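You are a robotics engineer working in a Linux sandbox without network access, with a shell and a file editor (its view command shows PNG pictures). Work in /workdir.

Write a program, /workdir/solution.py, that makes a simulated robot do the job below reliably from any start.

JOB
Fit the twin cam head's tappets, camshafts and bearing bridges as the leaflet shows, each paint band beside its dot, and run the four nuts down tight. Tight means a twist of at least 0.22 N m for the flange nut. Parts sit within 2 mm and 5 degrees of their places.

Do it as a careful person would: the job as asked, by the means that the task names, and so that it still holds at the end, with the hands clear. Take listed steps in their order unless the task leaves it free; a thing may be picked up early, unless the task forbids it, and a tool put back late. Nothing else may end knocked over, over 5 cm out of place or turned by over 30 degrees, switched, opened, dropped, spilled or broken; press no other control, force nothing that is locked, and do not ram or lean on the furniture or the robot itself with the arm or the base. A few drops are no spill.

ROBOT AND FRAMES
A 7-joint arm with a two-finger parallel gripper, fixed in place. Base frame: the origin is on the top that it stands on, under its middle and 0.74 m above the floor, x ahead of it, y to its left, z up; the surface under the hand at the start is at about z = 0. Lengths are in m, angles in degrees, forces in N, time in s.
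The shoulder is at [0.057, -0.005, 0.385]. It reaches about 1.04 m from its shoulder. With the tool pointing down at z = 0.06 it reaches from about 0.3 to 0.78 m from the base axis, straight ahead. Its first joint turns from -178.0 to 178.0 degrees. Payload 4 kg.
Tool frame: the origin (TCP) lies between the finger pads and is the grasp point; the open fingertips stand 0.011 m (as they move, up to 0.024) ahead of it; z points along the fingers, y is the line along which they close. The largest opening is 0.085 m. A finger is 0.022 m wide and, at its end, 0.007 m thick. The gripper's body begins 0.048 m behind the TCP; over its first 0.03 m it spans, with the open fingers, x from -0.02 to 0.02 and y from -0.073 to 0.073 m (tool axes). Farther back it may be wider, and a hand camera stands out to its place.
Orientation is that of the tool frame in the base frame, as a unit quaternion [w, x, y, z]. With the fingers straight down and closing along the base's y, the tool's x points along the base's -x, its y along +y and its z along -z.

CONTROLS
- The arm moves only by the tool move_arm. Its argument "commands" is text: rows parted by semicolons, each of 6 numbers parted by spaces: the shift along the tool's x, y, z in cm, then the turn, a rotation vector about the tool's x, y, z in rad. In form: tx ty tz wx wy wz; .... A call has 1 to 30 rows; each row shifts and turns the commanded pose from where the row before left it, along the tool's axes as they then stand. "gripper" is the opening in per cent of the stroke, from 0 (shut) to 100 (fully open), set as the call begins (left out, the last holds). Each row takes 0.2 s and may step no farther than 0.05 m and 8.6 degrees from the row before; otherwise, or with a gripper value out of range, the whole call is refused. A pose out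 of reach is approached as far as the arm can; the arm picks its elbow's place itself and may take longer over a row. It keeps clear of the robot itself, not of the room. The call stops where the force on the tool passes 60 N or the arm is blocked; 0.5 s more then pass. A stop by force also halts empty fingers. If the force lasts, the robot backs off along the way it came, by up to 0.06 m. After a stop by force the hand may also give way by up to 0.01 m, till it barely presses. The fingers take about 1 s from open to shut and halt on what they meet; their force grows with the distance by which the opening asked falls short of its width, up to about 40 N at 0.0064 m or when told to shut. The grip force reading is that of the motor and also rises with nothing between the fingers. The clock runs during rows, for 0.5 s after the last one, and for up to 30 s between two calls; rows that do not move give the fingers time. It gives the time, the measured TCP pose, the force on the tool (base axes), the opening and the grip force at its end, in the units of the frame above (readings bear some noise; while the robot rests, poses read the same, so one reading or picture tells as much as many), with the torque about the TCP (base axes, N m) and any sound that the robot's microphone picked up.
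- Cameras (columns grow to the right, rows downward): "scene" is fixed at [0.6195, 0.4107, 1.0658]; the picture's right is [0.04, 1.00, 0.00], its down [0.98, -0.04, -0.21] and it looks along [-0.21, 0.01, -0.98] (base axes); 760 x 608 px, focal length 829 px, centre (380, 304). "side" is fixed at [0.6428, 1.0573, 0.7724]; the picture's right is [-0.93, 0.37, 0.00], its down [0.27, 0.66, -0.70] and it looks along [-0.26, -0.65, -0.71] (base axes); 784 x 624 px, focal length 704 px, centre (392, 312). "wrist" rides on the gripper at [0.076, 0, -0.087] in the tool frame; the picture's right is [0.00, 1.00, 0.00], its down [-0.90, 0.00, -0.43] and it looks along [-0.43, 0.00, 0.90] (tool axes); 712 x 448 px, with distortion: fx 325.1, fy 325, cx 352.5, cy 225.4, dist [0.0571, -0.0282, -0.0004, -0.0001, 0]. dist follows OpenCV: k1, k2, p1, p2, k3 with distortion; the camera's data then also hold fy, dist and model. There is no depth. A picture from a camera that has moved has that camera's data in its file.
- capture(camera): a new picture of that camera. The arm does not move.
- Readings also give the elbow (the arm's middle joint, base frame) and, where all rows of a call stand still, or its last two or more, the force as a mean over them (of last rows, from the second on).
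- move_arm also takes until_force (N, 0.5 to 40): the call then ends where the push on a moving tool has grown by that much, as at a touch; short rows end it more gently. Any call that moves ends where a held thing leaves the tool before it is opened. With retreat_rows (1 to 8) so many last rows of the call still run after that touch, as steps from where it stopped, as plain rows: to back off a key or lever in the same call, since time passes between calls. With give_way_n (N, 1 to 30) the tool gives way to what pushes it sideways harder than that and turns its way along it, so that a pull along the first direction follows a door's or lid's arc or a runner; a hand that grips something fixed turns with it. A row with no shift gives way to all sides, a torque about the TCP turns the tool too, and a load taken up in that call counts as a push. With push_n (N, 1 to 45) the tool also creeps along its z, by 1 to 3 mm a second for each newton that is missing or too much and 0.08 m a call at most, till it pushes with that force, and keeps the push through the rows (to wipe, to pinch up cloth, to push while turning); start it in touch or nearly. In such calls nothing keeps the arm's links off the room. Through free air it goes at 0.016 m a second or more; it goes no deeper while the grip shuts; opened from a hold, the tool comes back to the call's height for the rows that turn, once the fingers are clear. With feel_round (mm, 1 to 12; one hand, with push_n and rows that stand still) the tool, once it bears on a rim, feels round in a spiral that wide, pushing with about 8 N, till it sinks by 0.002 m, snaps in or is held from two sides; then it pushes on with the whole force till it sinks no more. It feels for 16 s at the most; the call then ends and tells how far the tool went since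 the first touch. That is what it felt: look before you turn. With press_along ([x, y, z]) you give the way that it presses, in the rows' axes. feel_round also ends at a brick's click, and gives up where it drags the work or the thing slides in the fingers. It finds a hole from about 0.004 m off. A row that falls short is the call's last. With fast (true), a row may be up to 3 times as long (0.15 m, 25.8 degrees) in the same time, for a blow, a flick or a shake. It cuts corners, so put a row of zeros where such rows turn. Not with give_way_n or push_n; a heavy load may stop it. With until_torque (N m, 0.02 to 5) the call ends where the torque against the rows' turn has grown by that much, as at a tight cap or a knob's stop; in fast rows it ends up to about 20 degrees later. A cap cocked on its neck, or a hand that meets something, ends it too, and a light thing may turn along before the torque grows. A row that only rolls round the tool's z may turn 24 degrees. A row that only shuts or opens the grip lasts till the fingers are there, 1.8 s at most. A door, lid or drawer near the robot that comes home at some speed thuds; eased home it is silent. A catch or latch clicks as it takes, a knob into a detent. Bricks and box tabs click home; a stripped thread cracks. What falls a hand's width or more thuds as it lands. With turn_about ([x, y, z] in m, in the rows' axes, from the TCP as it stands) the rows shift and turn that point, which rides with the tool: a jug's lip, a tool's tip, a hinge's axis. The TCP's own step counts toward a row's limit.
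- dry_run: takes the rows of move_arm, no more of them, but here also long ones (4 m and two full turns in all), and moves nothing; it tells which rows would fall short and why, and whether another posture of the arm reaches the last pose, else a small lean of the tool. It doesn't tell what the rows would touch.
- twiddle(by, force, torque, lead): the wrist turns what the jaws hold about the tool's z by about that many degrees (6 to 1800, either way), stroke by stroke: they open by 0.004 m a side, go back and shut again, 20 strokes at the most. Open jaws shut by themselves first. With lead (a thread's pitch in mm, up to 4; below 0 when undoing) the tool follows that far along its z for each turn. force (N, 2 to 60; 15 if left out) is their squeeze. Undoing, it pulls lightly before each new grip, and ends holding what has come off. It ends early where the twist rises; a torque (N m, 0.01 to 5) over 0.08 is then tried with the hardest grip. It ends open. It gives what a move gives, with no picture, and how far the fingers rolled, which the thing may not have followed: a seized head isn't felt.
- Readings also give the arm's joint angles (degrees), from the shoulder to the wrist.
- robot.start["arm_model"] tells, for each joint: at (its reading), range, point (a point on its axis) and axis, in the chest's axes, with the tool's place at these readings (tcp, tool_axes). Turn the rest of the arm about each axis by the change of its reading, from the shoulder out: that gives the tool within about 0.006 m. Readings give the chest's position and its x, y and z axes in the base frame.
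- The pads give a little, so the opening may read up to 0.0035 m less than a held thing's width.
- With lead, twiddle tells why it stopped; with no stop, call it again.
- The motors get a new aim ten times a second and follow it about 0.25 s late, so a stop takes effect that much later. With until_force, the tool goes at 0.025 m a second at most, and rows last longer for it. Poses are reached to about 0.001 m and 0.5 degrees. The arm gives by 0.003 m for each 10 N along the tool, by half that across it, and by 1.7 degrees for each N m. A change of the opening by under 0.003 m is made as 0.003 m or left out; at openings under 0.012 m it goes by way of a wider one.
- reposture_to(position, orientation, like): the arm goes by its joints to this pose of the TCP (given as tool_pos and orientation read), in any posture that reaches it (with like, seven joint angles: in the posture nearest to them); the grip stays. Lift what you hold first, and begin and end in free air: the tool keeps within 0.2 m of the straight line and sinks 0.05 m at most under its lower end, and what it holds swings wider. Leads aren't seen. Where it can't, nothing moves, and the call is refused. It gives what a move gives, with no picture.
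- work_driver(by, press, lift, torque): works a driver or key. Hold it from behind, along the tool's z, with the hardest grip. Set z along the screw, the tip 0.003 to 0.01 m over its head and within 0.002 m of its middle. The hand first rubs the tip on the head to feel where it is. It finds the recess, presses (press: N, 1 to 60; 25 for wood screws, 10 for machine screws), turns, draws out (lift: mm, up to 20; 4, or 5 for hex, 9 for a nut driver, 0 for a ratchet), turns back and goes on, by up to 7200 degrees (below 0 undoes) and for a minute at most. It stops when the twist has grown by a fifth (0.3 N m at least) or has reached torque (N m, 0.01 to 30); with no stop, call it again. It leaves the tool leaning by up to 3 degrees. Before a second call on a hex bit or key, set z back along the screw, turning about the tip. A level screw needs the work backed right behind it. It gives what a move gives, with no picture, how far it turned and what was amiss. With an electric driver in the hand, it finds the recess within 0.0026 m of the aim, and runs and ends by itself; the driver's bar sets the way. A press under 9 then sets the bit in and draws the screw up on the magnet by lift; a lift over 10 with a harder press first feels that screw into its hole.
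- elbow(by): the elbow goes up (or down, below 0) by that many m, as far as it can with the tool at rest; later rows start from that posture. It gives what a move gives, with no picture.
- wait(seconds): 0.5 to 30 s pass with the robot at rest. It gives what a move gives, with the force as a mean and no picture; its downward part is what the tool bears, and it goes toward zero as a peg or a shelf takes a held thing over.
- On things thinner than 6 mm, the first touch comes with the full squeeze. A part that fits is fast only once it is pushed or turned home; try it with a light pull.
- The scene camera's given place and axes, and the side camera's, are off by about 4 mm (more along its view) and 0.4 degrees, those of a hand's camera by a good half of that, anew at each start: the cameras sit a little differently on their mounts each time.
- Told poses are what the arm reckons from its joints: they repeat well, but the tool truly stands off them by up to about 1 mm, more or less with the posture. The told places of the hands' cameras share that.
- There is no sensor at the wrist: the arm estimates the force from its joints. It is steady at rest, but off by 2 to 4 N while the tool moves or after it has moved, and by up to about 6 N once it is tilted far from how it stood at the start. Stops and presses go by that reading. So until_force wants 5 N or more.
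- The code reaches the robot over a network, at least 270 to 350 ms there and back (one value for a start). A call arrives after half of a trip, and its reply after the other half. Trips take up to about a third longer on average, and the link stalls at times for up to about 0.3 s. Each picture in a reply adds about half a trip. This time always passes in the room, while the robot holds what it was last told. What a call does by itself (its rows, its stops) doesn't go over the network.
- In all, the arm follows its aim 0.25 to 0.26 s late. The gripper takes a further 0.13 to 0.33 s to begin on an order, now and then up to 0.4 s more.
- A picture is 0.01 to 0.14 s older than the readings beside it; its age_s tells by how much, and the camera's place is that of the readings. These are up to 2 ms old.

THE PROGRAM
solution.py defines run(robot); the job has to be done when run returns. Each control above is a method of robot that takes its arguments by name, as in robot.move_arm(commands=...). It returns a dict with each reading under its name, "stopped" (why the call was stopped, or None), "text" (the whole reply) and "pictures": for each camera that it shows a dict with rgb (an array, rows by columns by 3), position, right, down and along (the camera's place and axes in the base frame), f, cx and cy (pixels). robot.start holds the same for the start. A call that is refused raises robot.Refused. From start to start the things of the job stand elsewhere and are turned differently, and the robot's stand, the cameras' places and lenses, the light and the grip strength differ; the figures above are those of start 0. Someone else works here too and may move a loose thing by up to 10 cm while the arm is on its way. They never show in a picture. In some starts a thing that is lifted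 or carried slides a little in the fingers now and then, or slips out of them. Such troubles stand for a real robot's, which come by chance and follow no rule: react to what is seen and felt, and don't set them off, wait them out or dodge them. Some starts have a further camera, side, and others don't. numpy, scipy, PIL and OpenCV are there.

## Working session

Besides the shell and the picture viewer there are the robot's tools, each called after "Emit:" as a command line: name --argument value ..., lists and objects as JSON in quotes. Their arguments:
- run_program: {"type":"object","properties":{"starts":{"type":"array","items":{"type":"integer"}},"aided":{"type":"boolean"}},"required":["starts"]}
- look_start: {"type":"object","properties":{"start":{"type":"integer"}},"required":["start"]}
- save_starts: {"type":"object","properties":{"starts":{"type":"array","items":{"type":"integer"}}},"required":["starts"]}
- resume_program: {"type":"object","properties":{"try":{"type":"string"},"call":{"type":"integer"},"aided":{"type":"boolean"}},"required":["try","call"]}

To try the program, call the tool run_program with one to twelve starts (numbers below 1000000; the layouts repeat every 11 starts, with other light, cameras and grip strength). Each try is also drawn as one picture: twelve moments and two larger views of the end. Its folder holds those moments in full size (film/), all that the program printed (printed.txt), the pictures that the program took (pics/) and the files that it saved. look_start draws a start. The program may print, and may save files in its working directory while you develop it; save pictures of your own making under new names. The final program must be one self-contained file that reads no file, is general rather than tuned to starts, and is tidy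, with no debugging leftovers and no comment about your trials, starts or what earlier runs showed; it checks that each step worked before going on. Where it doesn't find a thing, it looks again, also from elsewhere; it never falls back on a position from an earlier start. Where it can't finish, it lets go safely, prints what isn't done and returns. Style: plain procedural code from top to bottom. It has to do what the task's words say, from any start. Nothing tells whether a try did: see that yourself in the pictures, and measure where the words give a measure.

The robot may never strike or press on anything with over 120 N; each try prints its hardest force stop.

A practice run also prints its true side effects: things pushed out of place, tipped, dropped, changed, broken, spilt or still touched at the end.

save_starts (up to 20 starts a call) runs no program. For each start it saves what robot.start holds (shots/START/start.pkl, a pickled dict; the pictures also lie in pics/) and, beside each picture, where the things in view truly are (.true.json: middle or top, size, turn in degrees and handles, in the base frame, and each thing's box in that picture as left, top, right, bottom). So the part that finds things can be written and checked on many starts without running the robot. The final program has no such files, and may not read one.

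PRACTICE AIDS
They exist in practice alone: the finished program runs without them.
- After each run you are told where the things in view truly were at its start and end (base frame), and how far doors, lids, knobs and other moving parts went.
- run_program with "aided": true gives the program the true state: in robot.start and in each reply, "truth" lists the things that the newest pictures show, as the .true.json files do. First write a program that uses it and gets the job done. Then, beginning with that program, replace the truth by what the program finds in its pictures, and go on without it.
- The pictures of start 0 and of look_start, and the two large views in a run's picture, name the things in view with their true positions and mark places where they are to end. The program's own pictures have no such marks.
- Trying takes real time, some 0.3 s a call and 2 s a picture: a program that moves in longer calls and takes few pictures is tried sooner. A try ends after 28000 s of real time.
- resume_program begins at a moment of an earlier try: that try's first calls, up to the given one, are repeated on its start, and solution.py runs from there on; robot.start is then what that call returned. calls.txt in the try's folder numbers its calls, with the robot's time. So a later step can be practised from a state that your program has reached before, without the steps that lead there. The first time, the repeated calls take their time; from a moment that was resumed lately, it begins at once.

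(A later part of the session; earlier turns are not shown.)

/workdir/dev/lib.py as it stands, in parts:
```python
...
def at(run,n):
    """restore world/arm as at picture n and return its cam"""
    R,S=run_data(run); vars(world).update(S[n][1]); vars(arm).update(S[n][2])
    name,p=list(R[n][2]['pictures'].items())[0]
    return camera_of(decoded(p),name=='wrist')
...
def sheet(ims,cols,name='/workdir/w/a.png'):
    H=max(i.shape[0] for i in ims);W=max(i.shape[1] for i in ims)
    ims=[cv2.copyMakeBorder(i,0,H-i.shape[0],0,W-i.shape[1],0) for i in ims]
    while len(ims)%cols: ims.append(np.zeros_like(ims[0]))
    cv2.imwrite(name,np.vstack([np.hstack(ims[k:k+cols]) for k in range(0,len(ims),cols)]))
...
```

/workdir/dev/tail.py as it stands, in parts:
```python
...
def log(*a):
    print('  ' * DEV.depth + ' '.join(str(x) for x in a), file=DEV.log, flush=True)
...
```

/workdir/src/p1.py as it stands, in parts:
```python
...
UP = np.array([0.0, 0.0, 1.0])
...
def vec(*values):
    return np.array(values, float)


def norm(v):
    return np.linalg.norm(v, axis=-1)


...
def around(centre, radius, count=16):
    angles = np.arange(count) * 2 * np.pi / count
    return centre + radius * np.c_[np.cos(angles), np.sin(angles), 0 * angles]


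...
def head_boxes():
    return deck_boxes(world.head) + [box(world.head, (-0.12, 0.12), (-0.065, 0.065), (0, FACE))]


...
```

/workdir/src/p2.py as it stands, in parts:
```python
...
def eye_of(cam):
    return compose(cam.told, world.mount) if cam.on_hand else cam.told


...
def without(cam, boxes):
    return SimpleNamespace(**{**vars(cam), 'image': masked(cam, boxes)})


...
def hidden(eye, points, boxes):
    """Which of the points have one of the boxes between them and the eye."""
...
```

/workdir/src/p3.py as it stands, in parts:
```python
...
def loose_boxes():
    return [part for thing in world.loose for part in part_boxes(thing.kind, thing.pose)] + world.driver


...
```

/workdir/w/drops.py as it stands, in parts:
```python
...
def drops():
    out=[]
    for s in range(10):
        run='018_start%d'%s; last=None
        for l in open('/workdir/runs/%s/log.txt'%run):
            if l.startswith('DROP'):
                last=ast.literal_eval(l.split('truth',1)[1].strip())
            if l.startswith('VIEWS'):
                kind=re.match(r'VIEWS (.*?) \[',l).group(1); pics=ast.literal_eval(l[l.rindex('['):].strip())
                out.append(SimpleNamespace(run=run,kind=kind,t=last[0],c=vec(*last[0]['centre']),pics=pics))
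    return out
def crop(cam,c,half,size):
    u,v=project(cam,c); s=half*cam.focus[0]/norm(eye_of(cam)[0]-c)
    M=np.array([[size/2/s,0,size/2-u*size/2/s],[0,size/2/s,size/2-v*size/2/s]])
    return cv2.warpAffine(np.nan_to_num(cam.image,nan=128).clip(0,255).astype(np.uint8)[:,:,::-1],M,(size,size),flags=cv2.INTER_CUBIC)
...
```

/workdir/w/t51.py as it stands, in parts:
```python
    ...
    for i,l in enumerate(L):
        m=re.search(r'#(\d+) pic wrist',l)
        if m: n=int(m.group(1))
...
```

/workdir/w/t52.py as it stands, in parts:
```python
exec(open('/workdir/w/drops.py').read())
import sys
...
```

```bash
cd /workdir && cat > dev/sm.sh <<'E'
#!/bin/bash
# summary of recovery logs
for r in "$@"; do echo "== $r"; grep -E "DROP|INSPECT|RESULT|< hollowness|< plan_aside|< suspects|< press|Error|Traceback|< seated False" runs/$r/log.txt | sed -E 's/^ +//; s/pose=.*tool=/tool=/; s/stance=.*gap=/gap=/' | cut -c1-${W:-210}; done
E
chmod +x dev/sm.sh; dev/sm.sh 020_start0 020_start9 020_start2
```

```text
== 020_start0
DROP inlet tappet [322.2 256.9 170. ]
< suspects  [[337.4 261.3  14.6] [174.2 320.8  16. ] [443.5 317.7  78. ]]
< hollowness  0.05823
INSPECT inlet tappet #50 got [336.9 260.   14. ] tilt90 truth [335. 261.  14.] y-170 tilt90
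< plan_aside  {price=28.05 tool=<[337.3 257.7  27.1] y98.2 l[10. -0.]> width=0.028 rank=1 miss=0 gap=0.04 rest=<[523.4 -57.3  14. ] y0.0 tilt90 to0>}
< hollowness  0.04233
INSPECT inlet tappet #78 got [511.4 -59.8  14. ] tilt90 truth [511. -59.  14.] y90 tilt90
< plan_aside  {price=9.267 tool=<[522.5 -59.8  27.2] y0.0 l[-40.   0.]> width=0.028 rank=0 miss=0.1745 gap=0.04 rest=<[513.5 -57.3  26.1] y0.0 tilt10 to0>}
< hollowness  0.08535
INSPECT inlet tappet #105 got [512.6 -56.9  12. ] tilt0 truth [512. -56.  12.] y11 tilt0
RESULT inlet tappet True left 3 of 4
DROP exhaust tappet [363.3 232.4 170. ]
< suspects  [[347.6 227.3  16.4]]
< hollowness  0.01009
INSPECT exhaust tappet #158 got [347.9 226.6  17. ] tilt90 truth [348. 227.  17.] y40 tilt90
< plan_aside  {price=9.267 tool=<[353.7 220.   32.2] y-49.0 l[-30.   0.]> width=0.024 rank=0 miss=0.1745 gap=0.036 rest=<[512.9 -56.4  25.7] y30.0 tilt10 to30>}
< hollowness  -0.02136
INSPECT exhaust tappet #183 got [510.4 -58.4  12. ] tilt180 truth [511. -58.  12.] y-161 tilt0
< plan_aside  {price=34.27 tool=<[518.  -54.   27.2] y30.0 l[-30.  -0.]> width=0.024 rank=1 miss=-0.1745 gap=0.036 rest=<[521.3 -51.5  11.8] y30.0 tilt100 to30>}
< hollowness  0.01214
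INSPECT exhaust tappet #219 got [512.2 -57.1  12. ] tilt90 truth [513. -57.  12.] y120 tilt90
< plan_aside  {price=9.267 tool=<[519.8 -52.7  27.2] y30.0 l[-30.  -0.]> width=0.024 rank=0 miss=0.1745 gap=0.036 rest=<[512.9 -56.4  25.7] y30.0 tilt10 to30>}
< hollowness  0.07739
INSPECT exhaust tappet #244 got [512.3 -57.9  12. ] tilt0 truth 
RESULT exhaust tappet True left 3 of 4
DROP inlet tappet [338.1 225.3 170. ]
< hollowness  0.01805
INSPECT inlet tappet #296 got [346.1 214.5  17. ] tilt0 truth [346. 215.  17.] y93 tilt0
RESULT inlet tappet True left 2 of 3
DROP exhaust tappet [376.6 168.3 170. ]
< suspects  [[327.6 270.   10. ] [341.  323.2  72. ]]
< hollowness  0
INSPECT exhaust tappet #347 got [327.1 271.   12. ] tilt90 truth [328. 272.  12.] y-161 tilt90
< plan_aside  {price=29.88 tool=<[328.5 265.7  28.9] y105.0 l[10. -0.]> width=0.024 rank=1 miss=0 gap=0.036 rest=<[521.7 -57.4  12. ] y0.0 tilt90 to0>}
< hollowness  0.0286
INSPECT exhaust tappet #372 got [511.2 -58.9  12. ] tilt90 truth [511. -58.  12.] y90 tilt90
< plan_aside  {price=9.267 tool=<[520.  -58.9  27.2] y0.0 l[-30.   0.]> width=0.024 rank=0 miss=0.1745 gap=0.036 rest=<[511.5 -56.3  25.7] y30.0 tilt10 to30>}
< hollowness  -0.00747
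INSPECT exhaust tappet #397 got [508.6 -57.3  12. ] tilt180 truth [509. -57.  12.] y155 tilt0
< plan_aside  {price=34.27 tool=<[516.2 -52.9  27.2] y30.0 l[-30.  -0.]> width=0.024 rank=1 miss=-0.1745 gap=0.036 rest=<[520.  -51.5  11.8] y30.0 tilt100 to30>}
< hollowness  0.006763
INSPECT exhaust tappet #433 got [509.2 -56.7  12. ] tilt90 truth [510. -56.  12.] y120 tilt90
< plan_aside  {price=9.267 tool=<[516.8 -52.3  27.2] y30.0 l[-30.  -0.]> width=0.024 rank=0 miss=0.1745 gap=0.036 rest=<[511.5 -56.3  25.7] y30.0 tilt10 to30>}
< hollowness  0.04918
INSPECT exhaust tappet #458 got [507.  -57.6  12. ] tilt0 truth 
RESULT exhaust tappet True left 2 of 3
== 020_start9
DROP inlet tappet [491.6 -96.  170. ]
< hollowness  0.07684
INSPECT inlet tappet #50 got [ 510.5 -154.    12. ] tilt0 truth [ 510. -154.   12.] y156 tilt0
RESULT inlet tappet True left 3 of 4
DROP exhaust tappet [498.9 -94.8 170. ]
< hollowness  0.1126
INSPECT exhaust tappet #103 got [ 479.5 -144.8   12. ] tilt0 truth [ 479. -145.   12.] y150 tilt180
RESULT exhaust tappet True left 3 of 4
DROP inlet tappet [ 608.7 -221.6  170. ]
< hollowness  -0.7565
INSPECT inlet tappet #157 got [ 598.1 -260.4   22. ] tilt155 truth [ 599. -261.   21.] y-176 tilt155
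< plan_aside  {price=31.74 tool=<[ 594.5 -263.    38.7] y-144.0 l[-15.   0.]> width=0.028 rank=1 miss=0 gap=0.04 rest=<[441.2 208.6  14. ] y150.0 tilt90 to150>}
< hollowness  0.06729
INSPECT inlet tappet #185 got [454.3 202.4  14. ] tilt90 truth [454. 201.  14.] y60 tilt90
< plan_aside  {price=8.713 tool=<[442.9 209.   25.1] y-30.0 l[50.  0.]> width=0.028 rank=0 miss=0 gap=0.04 rest=<[451.6 202.6  24.7] y150.0>}
< hollowness  -0.004318
INSPECT inlet tappet #212 got [453.2 201.4  12. ] tilt180 truth [453. 201.  12.] y4 tilt0
< plan_aside  {price=33.82 tool=<[443.1 207.2  25. ] y-30.0 l[50.  0.]> width=0.028 rank=1 miss=0 gap=0.04 rest=<[439.6 202.6  14.3] y0.0 tilt90 to180>}
< hollowness  0.003786
INSPECT inlet tappet #238 got [452.1 203.1  14. ] tilt90 truth [452. 202.  14.] y90 tilt90
< plan_aside  {price=9.267 tool=<[441.  203.1  27.2] y-0.0 l[40.  0.]> width=0.028 rank=0 miss=0.1745 gap=0.04 rest=<[449.8 203.7  26.1] y150.0 tilt10 to150>}
< hollowness  -0.3753
INSPECT inlet tappet #264 got [451.  200.9  12. ] tilt180 truth [450. 201.  12.] y116 tilt180
< plan_aside  {price=33.82 tool=<[445.2 211.   25. ] y-60.0 l[50.  0.]> width=0.028 rank=1 miss=0 gap=0.04 rest=<[439.6 202.6  14.3] y0.0 tilt90 to180>}
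< hollowness  0.04099
INSPECT inlet tappet #290 got [452.6 209.1  14. ] tilt90 truth [453. 208.  14.] y90 tilt90
< plan_aside  {price=9.267 tool=<[441.5 209.1  27.2] y-0.0 l[40.  0.]> width=0.028 rank=0 miss=0.1745 gap=0.04 rest=<[449.8 203.7  26.1] y150.0 tilt10 to150>}
< hollowness  0.02894
INSPECT inlet tappet #316 got False truth [464. 122.  12.] y4 tilt0
< hollowness  0.04855
INSPECT inlet tappet #338 got [463.7 122.6  12. ] tilt0 truth [464. 122.  12.] y4 tilt0
< press  -0.000348
RESULT inlet tappet True left 2 of 3
DROP exhaust tappet [486.7 -62.1 170. ]
< suspects  [[478.4 -50.2  74. ] [404.2 -34.3  72.5] [235.3 117.8  20.2]]
< hollowness  0.1686
INSPECT exhaust tappet #395 got [478.4 -50.7  74. ] tilt90 truth [478. -51.  74.] y-169 tilt89
< plan_aside  {price=9.767 tool=<[475.3 -39.2  87.2] y-75.0 l[50.  0.]> width=0.024 rank=0 miss=0.1745 gap=0.036 rest=<[ 474.6 -171.7   25.7] y150.0 tilt10 to150>}
< hollowness  -0.02699
INSPECT exhaust tappet #420 got [ 475.4 -171.1   12. ] tilt180 truth [ 475. -172.   12.] y-176 tilt0
< plan_aside  {price=34.27 tool=<[ 483.  -175.4   27.2] y-30.0 l[-30.  -0.]> width=0.024 rank=1 miss=0.1745 gap=0.036 rest=<[461.7 196.4  11.8] y150.0 tilt100 to-30>}
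< hollowness  -0.02974
INSPECT exhaust tappet #450 got [450.5 205.1  12. ] tilt90 truth [450. 205.  12.] y-120 tilt90
< plan_aside  {price=9.767 tool=<[440.2 211.   25.2] y-30.0 l[50.  0.]> width=0.024 rank=0 miss=0.1745 gap=0.036 rest=<[449.6 203.3  25.7] y150.0 tilt10 to150>}
< hollowness  0.009119
INSPECT exhaust tappet #476 got [449.2 203.4  12. ] tilt0 truth [449. 203.  12.] y-177 tilt0
RESULT exhaust tappet True left 2 of 3
== 020_start2
DROP inlet tappet [429.2 267.5 170. ]
< press  -0.007913
< suspects  [[437.5 248.3  73.7] [538.4 105.5  15. ] [450.4 339.   74. ]]
INSPECT inlet tappet #44 got False truth [639. 258.  17.] y-167 tilt0
< hollowness  -0.08775
INSPECT inlet tappet #57 got False truth [639. 258.  17.] y-167 tilt0
INSPECT inlet tappet #58 got False truth [639. 258.  17.] y-167 tilt0
< suspects  [[436.3 248.9  74.8] [453.8 333.9  76.5] [379.4 270.3  78.1]]
INSPECT inlet tappet #63 got False truth [639. 258.  17.] y-167 tilt0
INSPECT inlet tappet #64 got False truth [639. 258.  17.] y-167 tilt0
< hollowness  -0.6547
INSPECT inlet tappet #77 got False truth [639. 258.  17.] y-167 tilt0
< suspects  [[ 59.2 357.1  18. ] [298.1 284.2  79. ] [447.7 325.1  80.2]]
< hollowness  -0.2733
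INSPECT inlet tappet #94 got False truth [118. 181.  14.] y-82 tilt90
< hollowness  -0.2055
INSPECT inlet tappet #107 got False truth [118. 181.  14.] y-82 tilt90
< hollowness  -0.09384
INSPECT inlet tappet #120 got [448.5 314.4  78.2] tilt115 truth [639. 258.  17.] y-167 tilt0
< plan_aside  {price=28.31 tool=<[449.7 319.9  90.2] y77.1 l[-25.  -0.]> width=0.028 rank=1 miss=0 gap=0.04 rest=<[178.4 467.9  14. ] y30.0 tilt90 to30>}
< suspects  [[454.4 333.9  76.2] [437.1 248.6  75. ] [237.5 286.   77.9]]
INSPECT inlet tappet #141 got False truth [639. 258.  17.] y-167 tilt0
INSPECT inlet tappet #142 got False truth [639. 258.  17.] y-167 tilt0
INSPECT inlet tappet #143 got False truth [118. 181.  14.] y-82 tilt90
< suspects  [[453.8 333.9  76.3] [379.4 270.4  78.2] [436.8 248.9  74.6]]
INSPECT inlet tappet #148 got False truth [639. 258.  17.] y-167 tilt0
< hollowness  0.01525
INSPECT inlet tappet #161 got False truth [639. 258.  17.] y-167 tilt0
INSPECT inlet tappet #162 got False truth [639. 258.  17.] y-167 tilt0
< suspects  [[ 57.8 357.3  19. ] [437.3 262.3  78.6] [251.1 370.1  75. ]]
< hollowness  -0.3993
INSPECT inlet tappet #179 got [ 53.8 358.4  21. ] tilt115 truth [118. 181.  14.] y-82 tilt90
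< plan_aside  None
< suspects  [[282.7 305.   75. ] [281.4 305.2  76. ] [228.4 340.5  75.7]]
< hollowness  -0.1812
INSPECT inlet tappet #203 got False truth [118. 181.  14.] y-82 tilt90
< hollowness  -0.4412
INSPECT inlet tappet #216 got False truth [118. 181.  14.] y-82 tilt90
< hollowness  -0.04314
INSPECT inlet tappet #229 got False truth [118. 181.  14.] y-82 tilt90
< suspects  [[371.8 266.7  76.5] [383.6 322.3  75.3] [384.9 322.5  74.4]]
< hollowness  -0.63
INSPECT inlet tappet #246 got False truth [639. 258.  17.] y-167 tilt0
< hollowness  -0.2003
INSPECT inlet tappet #259 got False truth [639. 258.  17.] y-167 tilt0
< hollowness  -0.2027
INSPECT inlet tappet #272 got False truth [639. 258.  17.] y-167 tilt0
< suspects  [[ 59.2 357.2  18.6] [230.6 289.4  76. ] [252.  373.6  76.5]]
< hollowness  -0.3975
INSPECT inlet tappet #289 got [ 54.3 358.6  20.6] tilt115 truth [118. 181.  14.] y-82 tilt90
< plan_aside  None
< suspects  [[257.3 112.1  16. ] [114.8 183.9  16.4] [-20.2 519.6  13. ]]
Traceback (most recent call last):
```

```bash
cd /workdir && cat > w/insp.py <<'E'
exec(open('/workdir/w/drops.py').read())
def inspections(*runs):
    out=[]
    for run in runs:
        cur=None
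        for l in open('/workdir/runs/%s/log.txt'%run):
            m=re.search(r'> inspect (.*?) \[(.*?)\]',l)
            if m: cur=SimpleNamespace(run=run,kind=m.group(1),spot=vec(*m.group(2).split())/1000,pics=[],expected='<' in l[m.end():])
            m=re.search(r'#(\d+) pic wrist',l)
            if m and cur: cur.pics.append(int(m.group(1)))
            m=re.search(r'INSPECT .*? #(\d+) got (.*) truth ?(?:\[(.*?)\] y(\S+) tilt(\S+))?',l)
            if m:
                cur.n=int(m.group(1)); cur.got=m.group(2); cur.c=vec(*m.group(3).split())/1000 if m.group(3) else None
                cur.tilt=int(m.group(5)) if m.group(3) else None; cur.yaw=float(m.group(4)) if m.group(3) else None
                cur.real=cur.c is not None and norm(cur.c-cur.spot)<0.03
                out.append(cur); cur=None
    return out
def cams_of(i):
    cams=[at(i.run,n) for n in i.pics]
    if not cams: return []
    boxes=loose_boxes()+head_boxes(); ring=around(i.spot+0.004*UP,0.005,6)
    return [without(c,[b for b in boxes if hidden(eye_of(c)[0],ring,[b]).any()]) for c in cams]
def label(im,t): cv2.putText(im,t,(2,12),0,.42,(0,255,255),1); return im
E
cat > w/t53.py <<'E'
exec(open('/workdir/w/insp.py').read())
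import sys
ims=[]
for i in inspections(*sys.argv[4:]):
    if sys.argv[1] in i.kind and i.real:
        cams=cams_of(i); row=[crop(c,i.c,float(sys.argv[2]),int(sys.argv[3])) for c in cams]
        row+=[np.zeros_like(row[0])]*(4-len(row)); label(row[0],'%s#%d t%d'%(i.run[9:],i.n,i.tilt)); ims+=row
sheet(ims,12)
E
python3 w/t53.py tappet 0.022 150 020_start0 020_start9
```

```text
(no output)
```

View /workdir/w/a.png

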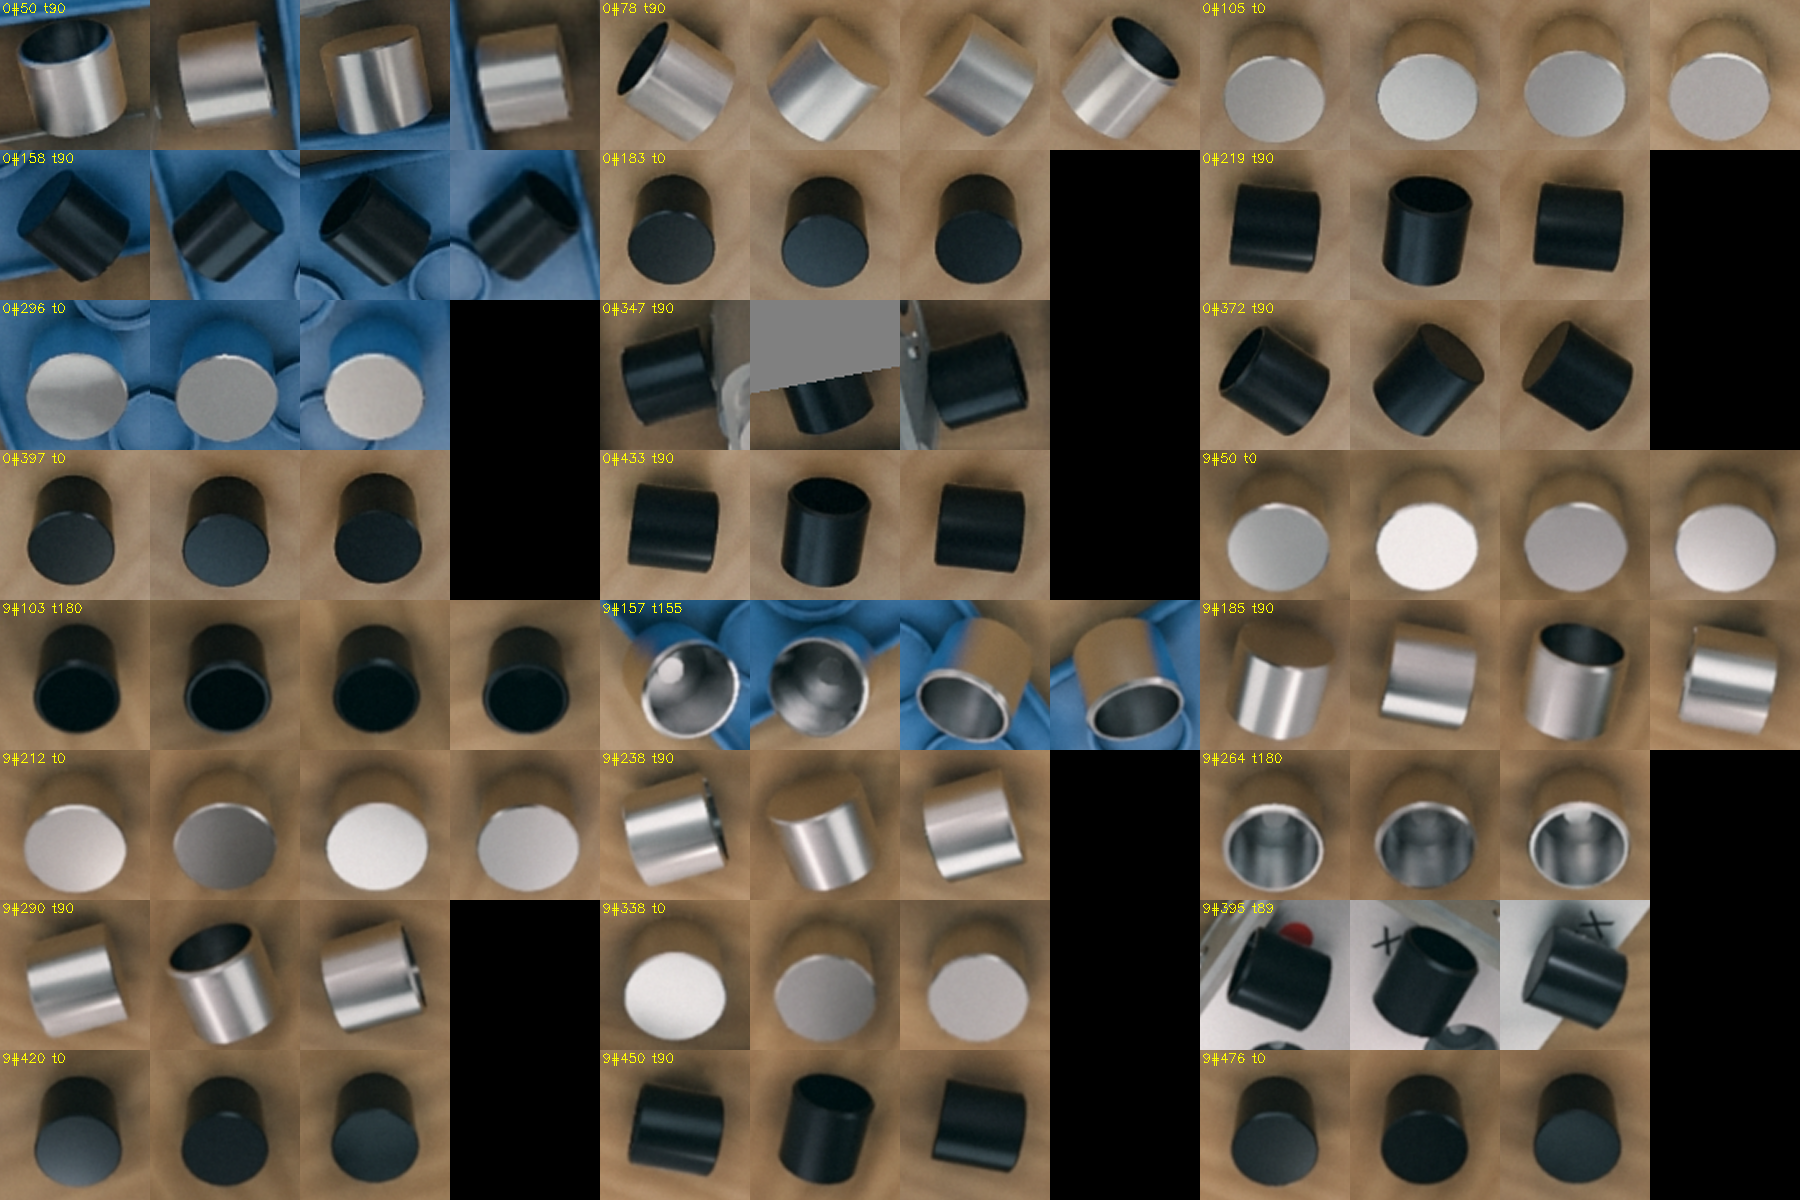

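```bash
cd /workdir && cat src/p1.py
```

```text
"""Fit the twin cam head's tappets, camshafts, bearing bridges and nuts.

Lengths are in metres and angles in radians. A pose is a pair (position, 3 x 3 axes).
"""
from collections import namedtuple
from types import SimpleNamespace

import cv2
import numpy as np
from scipy.ndimage import gaussian_filter1d
from scipy.spatial.transform import Rotation

DEG = np.pi / 180
UP = np.array([0.0, 0.0, 1.0])
EYE = np.eye(3)
ORIGIN = np.zeros(3), EYE

# The arm and the hand.
SHOULDER = np.array([0.06, 0.0, 0.385])
WRIST_TO_TCP = 0.3095
WRIST_REACH = (0.255, 0.722)
CAMERA = np.array([0.0756, 0.0, -0.0859])
STROKE = 0.0852
ROLL = 170 * DEG
RELEASE = 0.0045
TRAVEL = 0.17
TALLEST = 0.13

# The head, in its own frame: the blue dot lies towards +y and the sprockets go towards +x.
FACE = 0.062
BORES = (-0.075, -0.0342, 0.0342, 0.075)
CAM_LINE = 0.028
SADDLE = 0.086
PEDESTAL = 0.1025
STUD_LINE = 0.0473
STUD_TOP = 0.115
TAPPET_TOP = 0.070
BRIDGE_TOP = 0.104
NUT_HEIGHT = 0.008
NUT_TOP = BRIDGE_TOP + NUT_HEIGHT
LEAD_IN = 0.003
PITCH = 0.00125
TIGHT = 0.22

# The parts. The origin is the middle of the top face, or of a camshaft's paint band, and x runs
# along a part, so that the jaws close along y. rest: the origin's height on a tray; bite: how far
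# the fingertips reach below the origin; play: what the jaws open beyond the width; entry: how far
# the part slides in to its place; short: how much of that it does by its own weight, since the
# fingers are in the way; slack: how much sooner yet it may be let go.
Part = namedtuple('Part', 'shape tray width height rest bite play entry short slack')
PARTS = {
    'inlet tappet': Part('tappet', 'blue', 0.028, 0.024, 0.029, 0.017, 0.009, 0.016, 0.010, 0.002),
    'exhaust tappet': Part('tappet', 'blue', 0.024, 0.024, 0.029, 0.017, 0.009, 0.016, 0.010, 0.002),
    'inlet camshaft': Part('camshaft', 'green', 0.020, 0.0, 0.032, 0.020, 0.008, 0.014, 0.0, 0.0025),
    'exhaust camshaft': Part('camshaft', 'green', 0.020, 0.0, 0.032, 0.020, 0.008, 0.014, 0.0, 0.0025),
    'bridge': Part('bridge', 'green', 0.016, 0.018, 0.023, 0.015, 0.006, 0.029, 0.007, 0.003),
    'nut': Part('nut', 'blue', 0.013, NUT_HEIGHT, 0.019, 0.0052, 0.008, 0.003, 0.0, 0.0018),
}
FLANGE = 0.0174
TRAY_FLOOR = 0.005
TRAY_RIM = 0.013
CELL = 0.005

# Where on a pad a part may be held: how far along the tool's x from its middle, and from its tip.
PAD_SPOTS = [(along / 1000, depth / 1000) for along in (0, -2.5, 2.5, -5, 5) for depth in (2.2, 3.5, 6, 10, 15)]

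arm = SimpleNamespace()
world = SimpleNamespace()


# ---------------------------------------------------------------- geometry

def vec(*values):
    return np.array(values, float)


def norm(v):
    return np.linalg.norm(v, axis=-1)


def unit(v):
    return v / np.maximum(norm(v), 1e-12)[..., None]


def wrap(angle, period=2 * np.pi):
    return (angle + period / 2) % period - period / 2


def turned(rotation_vector):
    return Rotation.from_rotvec(rotation_vector).as_matrix()


def turn_of(axes):
    return Rotation.from_matrix(axes).as_rotvec()


def spin(yaw):
    return turned(UP * yaw)


def heading(direction):
    return np.arctan2(direction[1], direction[0])


def tilt_of(axes):
    return np.arccos(np.clip(axes[2, 2], -1, 1))


def around(centre, radius, count=16):
    angles = np.arange(count) * 2 * np.pi / count
    return centre + radius * np.c_[np.cos(angles), np.sin(angles), 0 * angles]


def grid_of(halves, steps):
    ranges = [np.arange(-int(half / step), int(half / step) + 1) * step for half, step in zip(halves, steps)]
    return np.stack(np.meshgrid(*ranges), -1).reshape(-1, 3)


def compose(a, b):
    return a[0] + a[1] @ b[0], a[1] @ b[1]


def inverse(pose):
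    return -pose[1].T @ pose[0], pose[1].T


def raised(pose, by):
    return pose[0] + UP * by, pose[1]


def spun(pose, yaw):
    return pose[0], pose[1] @ spin(yaw)


def at_height(pose, z):
    return raised(pose, z - pose[0][2])


def attitude(yaw, lean=(0.0, 0.0)):
    """Tool axes with the camera's side towards yaw and the fingers down, swung that way and to its left by lean."""
    return spin(yaw) @ turned([lean[1], -lean[0], 0.0]) @ np.diag([1.0, -1.0, -1.0])


def yaw_and_lean(axes):
    lean = unit(axes[:2, 2]) * tilt_of(-axes)
    yaw = heading(turned([-lean[1], lean[0], 0.0]) @ axes[:, 0])
    return yaw, lean @ spin(yaw)[:2, :2]


def wrist_of(pose):
    return pose[0] - WRIST_TO_TCP * pose[1][:, 2] - SHOULDER


def in_reach(pose):
    return WRIST_REACH[0] < norm(wrist_of(pose)) < WRIST_REACH[1]


def drawn_in(pose):
    """The pose shifted towards the base as far as it takes to bring it within reach."""
    wrist = wrist_of(pose)
    excess = norm(wrist[:2]) - np.sqrt((WRIST_REACH[1] + 0.008) ** 2 - wrist[2] ** 2)
    return pose[0] - max(excess, 0) * unit(wrist * [1, 1, 0]), pose[1]


def roll_of(pose):
    """The tool's yaw counted from the arm's own plane."""
    return wrap(yaw_and_lean(pose[1])[0] - heading(wrist_of(pose)))


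def tip_length(gap):
    """How far the fingertips stand ahead of the TCP at this opening."""
    return np.sqrt(0.0571 ** 2 - (gap / 2 - 0.0049) ** 2) - 0.0331


def box(pose, x, y, z):
    """A box with these ranges in the frame of pose, as its own pose and its half sizes."""
    low, high = np.array([x, y, z], float).T
    return compose(pose, ((low + high) / 2, EYE)), np.abs(high - low) / 2


def corners_of(boxes):
    signs = np.stack(np.meshgrid(*[[-1, 1]] * 3), -1).reshape(-1, 3)
    return np.vstack([centre + (signs * half) @ axes.T for (centre, axes), half in boxes])


def finger_boxes(tool, gap):
    tip, inner = tip_length(gap), gap / 2
    boxes = []
    for side in (-1, 1):
        for half, y, z in ((0.011, (inner, inner + 0.007), (tip - 0.038, tip)),
                           (0.009, (inner + 0.006, inner + 0.0135), (tip - 0.04, tip - 0.006)),
                           (0.014, (inner + 0.002, inner + 0.018), (tip - 0.05, tip - 0.036)),
                           (0.018, (inner + 0.004, inner + 0.033), (tip - 0.062, tip - 0.043)),
                           (0.019, (inner / 2, inner / 2 + 0.052), (-0.06, tip - 0.06))):
            boxes.append(box(tool, (-half, half), side * vec(*y), z))
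    return boxes


def hand_boxes(tool, gap):
    return finger_boxes(tool, gap) + [
        box(tool, (-0.02, 0.02), (-0.072, 0.072), (-0.1, -0.05)),
        box(tool, (-0.056, 0.1), (-0.02, 0.02), (-0.17, -0.082)),
        box(tool, (-0.038, 0.038), (-0.038, 0.038), (-0.3, -0.096))]


def part_boxes(kind, pose):
    shape, half = PARTS[kind].shape, PARTS[kind].width / 2
    if shape == 'tappet':
        return [box(spun(pose, yaw * DEG), (-0.87 * half, 0.87 * half), (-0.5 * half, 0.5 * half), (-0.024, 0))
                for yaw in (0, 60, 120)]
    if shape == 'nut':
        return [box(pose, (-0.008, 0.008), (-0.008, 0.008), (-NUT_HEIGHT, 0))]
    if shape == 'bridge':
        return [box(pose, (-0.056, 0.056), (-half, half), (-0.018, 0))]
    lobes = [box(pose, (x - 0.006, x + 0.006), np.sign(x) * vec(-0.015, 0.022), (-0.015, 0.015)) for x in BORES]
    return lobes + [box(pose, (-0.112, 0.121), (-half, half), (-half, half)),
                    box(pose, (0.121, 0.128), (-0.023, 0.023), (-0.012, 0.012)),
                    box(pose, (0.121, 0.128), (-0.012, 0.012), (-0.0235, 0.0235))]


def hull_of(kind, pose):
    """A part's outermost points."""
    part = PARTS[kind]
    if part.shape == 'tappet':
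        rings = [(0, part.width / 2, 24), (-part.height, part.width / 2, 24)]
    elif part.shape == 'nut':
        rings = [(0, 0.007, 24), (-0.0068, FLANGE / 2, 24), (-part.height, FLANGE / 2, 24)]
    else:
        return corners_of(part_boxes(kind, pose))
    return pose[0] + np.vstack([around(z * UP, radius, count) for z, radius, count in rings]) @ pose[1].T


def lowest_of(kind, pose):
    return hull_of(kind, pose)[:, 2].min()


def middle_of(kind, pose):
    return pose[0] - PARTS[kind].height / 2 * pose[1][:, 2]


def deck_boxes(head):
    """What stands on the head's face: pedestals, studs and the parts fitted so far."""
    boxes = []
    for x in (-PEDESTAL, PEDESTAL):
        boxes.append(box(head, (x - 0.008, x + 0.008), (-0.056, 0.056), (FACE, SADDLE)))
        boxes += [box(head, (x - 0.004, x + 0.004), (y - 0.004, y + 0.004), (SADDLE, STUD_TOP))
                  for y in (-STUD_LINE, STUD_LINE)]
    for kind, place in world.fitted:
        boxes += part_boxes(kind, compose(head, place))
    return boxes


def held_boxes(tool):
    return part_boxes(world.kind, compose(tool, world.held)) if world.held else []


def head_boxes():
    return deck_boxes(world.head) + [box(world.head, (-0.12, 0.12), (-0.065, 0.065), (0, FACE))]


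def level_at(point):
    """The height of what a small thing at this point lies on: the head, a tray or the table."""
    for (centre, axes), half in head_boxes()[-1:] + world.pans:
        if (np.abs((point - centre) @ axes)[:2] < half[:2] - 0.003).all():
            return centre[2] + half[2]
    return 0.0


def surface_points(boxes):
    points = [np.zeros((0, 3))]
    for (centre, axes), half in boxes:
        grid = np.stack(np.meshgrid(*[np.linspace(-1, 1, 2 + int(h / 0.003)) for h in half]), -1).reshape(-1, 3)
        points.append(centre + (grid[np.abs(grid).max(1) == 1] * half) @ axes.T)
    return np.vstack(points)


def clearance(tool, gap, points):
    """The least distance between the hand and the points."""
    local = (points - tool[0]) @ tool[1]
    local = local[(np.abs(local - vec(0.02, 0, -0.13)) < vec(0.11, 0.12, 0.18)).all(1)]
    if not len(local):
        return 0.02
    return min(norm(np.maximum(np.abs(local - centre) - half, 0)).min() for (centre, _), half in hand_boxes(ORIGIN, gap))


# ---------------------------------------------------------------- moving

def take_reading(reply):
    w, x, y, z = reply['orientation']
    arm.pose = vec(*reply['tool_pos']) - arm.bias, Rotation.from_quat([x, y, z, w]).as_matrix()
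    arm.gap = reply['finger_gap']
    arm.force = vec(*reply['wrist_force'])
    arm.twist = reply['torque'][2]
    arm.last_joint = reply['joint angles'][6] * DEG
    return reply


def reset_aim():
    """Rows start from the commanded pose, which is not told: begin estimating it anew."""
    arm.aim = arm.pose
    arm.doubt = np.diag([0.0015] * 3 + [0.3 * DEG] * 3) ** 2


def refine_aim():
    """One Kalman step of the commanded pose from the pose at which the tool stands in free air."""
    miss = np.r_[arm.pose[0] - arm.aim[0], turn_of(arm.pose[1] @ arm.aim[1].T)]
    if norm(miss[:3]) > 0.006 or norm(miss[3:]) > 2 * DEG:
        reset_aim()
        return
    noise = np.diag([0.0003] * 3 + [0.15 * DEG] * 3) ** 2
    gain = arm.doubt @ np.linalg.inv(arm.doubt + noise)
    step = gain @ miss
    arm.aim = arm.aim[0] + step[:3], turned(step[3:]) @ arm.aim[1]
    arm.doubt = arm.doubt - gain @ arm.doubt + np.diag([0.00018] * 3 + [0.02 * DEG] * 3) ** 2


def wrist_roll():
    """The roll of the commanded pose; the last joint tells which way round the wrist is wound."""
    return arm.last_joint + wrap(roll_of(arm.aim) - arm.last_joint)


def path_through(goals, step, turn):
    """Poses from the commanded pose through the goals; the wrist turns the way its joint allows."""
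    here, roll, poses = arm.aim, wrist_roll(), []
    for goal in goals:
        (yaw, lean), (_, new_lean) = yaw_and_lean(here[1]), yaw_and_lean(goal[1])
        new_roll = roll + wrap(roll_of(goal) - roll)
        if abs(new_roll) > 185 * DEG and abs(new_roll) > abs(roll) + 5 * DEG:
            new_roll = wrap(new_roll)
        sweep = new_roll - roll + wrap(heading(wrist_of(goal)) - heading(wrist_of(here)))
        count = int(max(norm(goal[0] - here[0]) / step, np.hypot(sweep, norm(new_lean - lean)) / turn)) + 1
        shares = list(np.arange(1, count + 1) / count)
        if 0.012 < norm(goal[0] - here[0]) / count < 0.05:
            shares.insert(-1, 1 - 0.2 / count)
        poses += [drawn_in((here[0] + s * (goal[0] - here[0]), attitude(yaw + s * sweep, lean + s * (new_lean - lean))))
                  for s in shares]
        here, roll = goal, new_roll
    return poses


def rows_of(poses):
    rows = []
    for a, b in zip([arm.aim] + poses, poses):
        shift, axes = compose(inverse(a), b)
        rows.append(' '.join('%.6f' % v for v in np.r_[100 * shift, turn_of(axes)]))
    return '; '.join(rows)


def feasible(*goals):
    rows = rows_of(path_through(goals, 0.5, 70 * DEG))
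    return 'would fall short' not in arm.robot.dry_run(commands=rows)['text']


def follow(poses, gap=None, **options):
    """Run the rows through these poses. Returns why the arm stopped early, or None."""
    if gap is not None:
        options['gripper'] = float(np.clip(100 * gap / STROKE, 0, 100))
    for first in range(0, len(poses), 30):
        start, batch = arm.aim, poses[first:first + 30]
        reply = take_reading(arm.robot.move_arm(commands=rows_of(batch), **options))
        options.pop('gripper', None)
        arm.aim = batch[-1]
        way = arm.aim[0] - start[0]
        drift = np.eye(6)
        drift[:3, 3:] = np.cross(way, EYE)
        arm.doubt = drift @ arm.doubt @ drift.T
        if 'until_force' in options and reply['stopped'] and 'as was asked' in reply['stopped']:
            line = unit(way)
            arm.aim = start[0] + line * ((arm.pose[0] - start[0]) @ line), arm.aim[1]
            arm.doubt[:3, :3] += np.outer(line, line) * 0.0015 ** 2 + EYE * 0.0003 ** 2
            return reply['stopped']
        if reply['stopped'] or 'out of reach' in reply['text']:
            reset_aim()
            return reply['stopped'] or 'out of reach'
        if 'push_n' in options or norm(arm.pose[0] - arm.aim[0]) > 0.012:
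            reset_aim()
    return None


def move(*goals, step=0.04, **options):
    return follow(path_through(goals, step, 8 * DEG), **options)


def lower_to(goal, force=7):
    """Go to the goal slowly, up to the first touch. Returns the height that is left."""
    move(goal, step=0.004, until_force=force)
    return arm.pose[0][2] - goal[0][2]


def feel_in(goal):
    """Rub what is held round on the rim that it bears on, till it sinks in. Returns the height that is left."""
    follow([arm.aim] * 2, push_n=10, feel_round=3, press_along=list(-arm.aim[1][2]))
    return arm.pose[0][2] - goal[0][2]


def set_jaws(gap):
    follow([arm.aim], gap=gap)


def roll_by(angle, lift, **options):
    """Shift up or down by lift, then turn about the tool's own axis, anticlockwise as seen from above."""
    start, count = raised(arm.aim, lift), int(abs(angle) / (15 * DEG)) + 1
    return follow([spun(start, -angle * k / count) for k in range(count + 1)], **options)


def safe_height(axes):
    """The height from which the hand, turned this way, and what it holds are clear of everything on the table."""
    hanging = -lowest_of(world.kind, compose((0 * UP, axes), world.held)) if world.held else 0.0
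    return max(TRAVEL, TALLEST + hanging) + 0.04 * (tilt_of(-axes) > 32 * DEG)


def aloft(pose):
    return at_height(pose, max(pose[0][2], safe_height(pose[1])))


def travel(goal, **options):
    """Straight up and across above everything, to the goal. Tells whether the hand got there."""
    height = max(safe_height(arm.aim[1]), safe_height(goal[1]))
    rise = [at_height(arm.aim, height)] if arm.aim[0][2] < height - 0.005 else []
    return not move(*rise, goal, **options) and norm(arm.pose[0] - goal[0]) < 0.01
```

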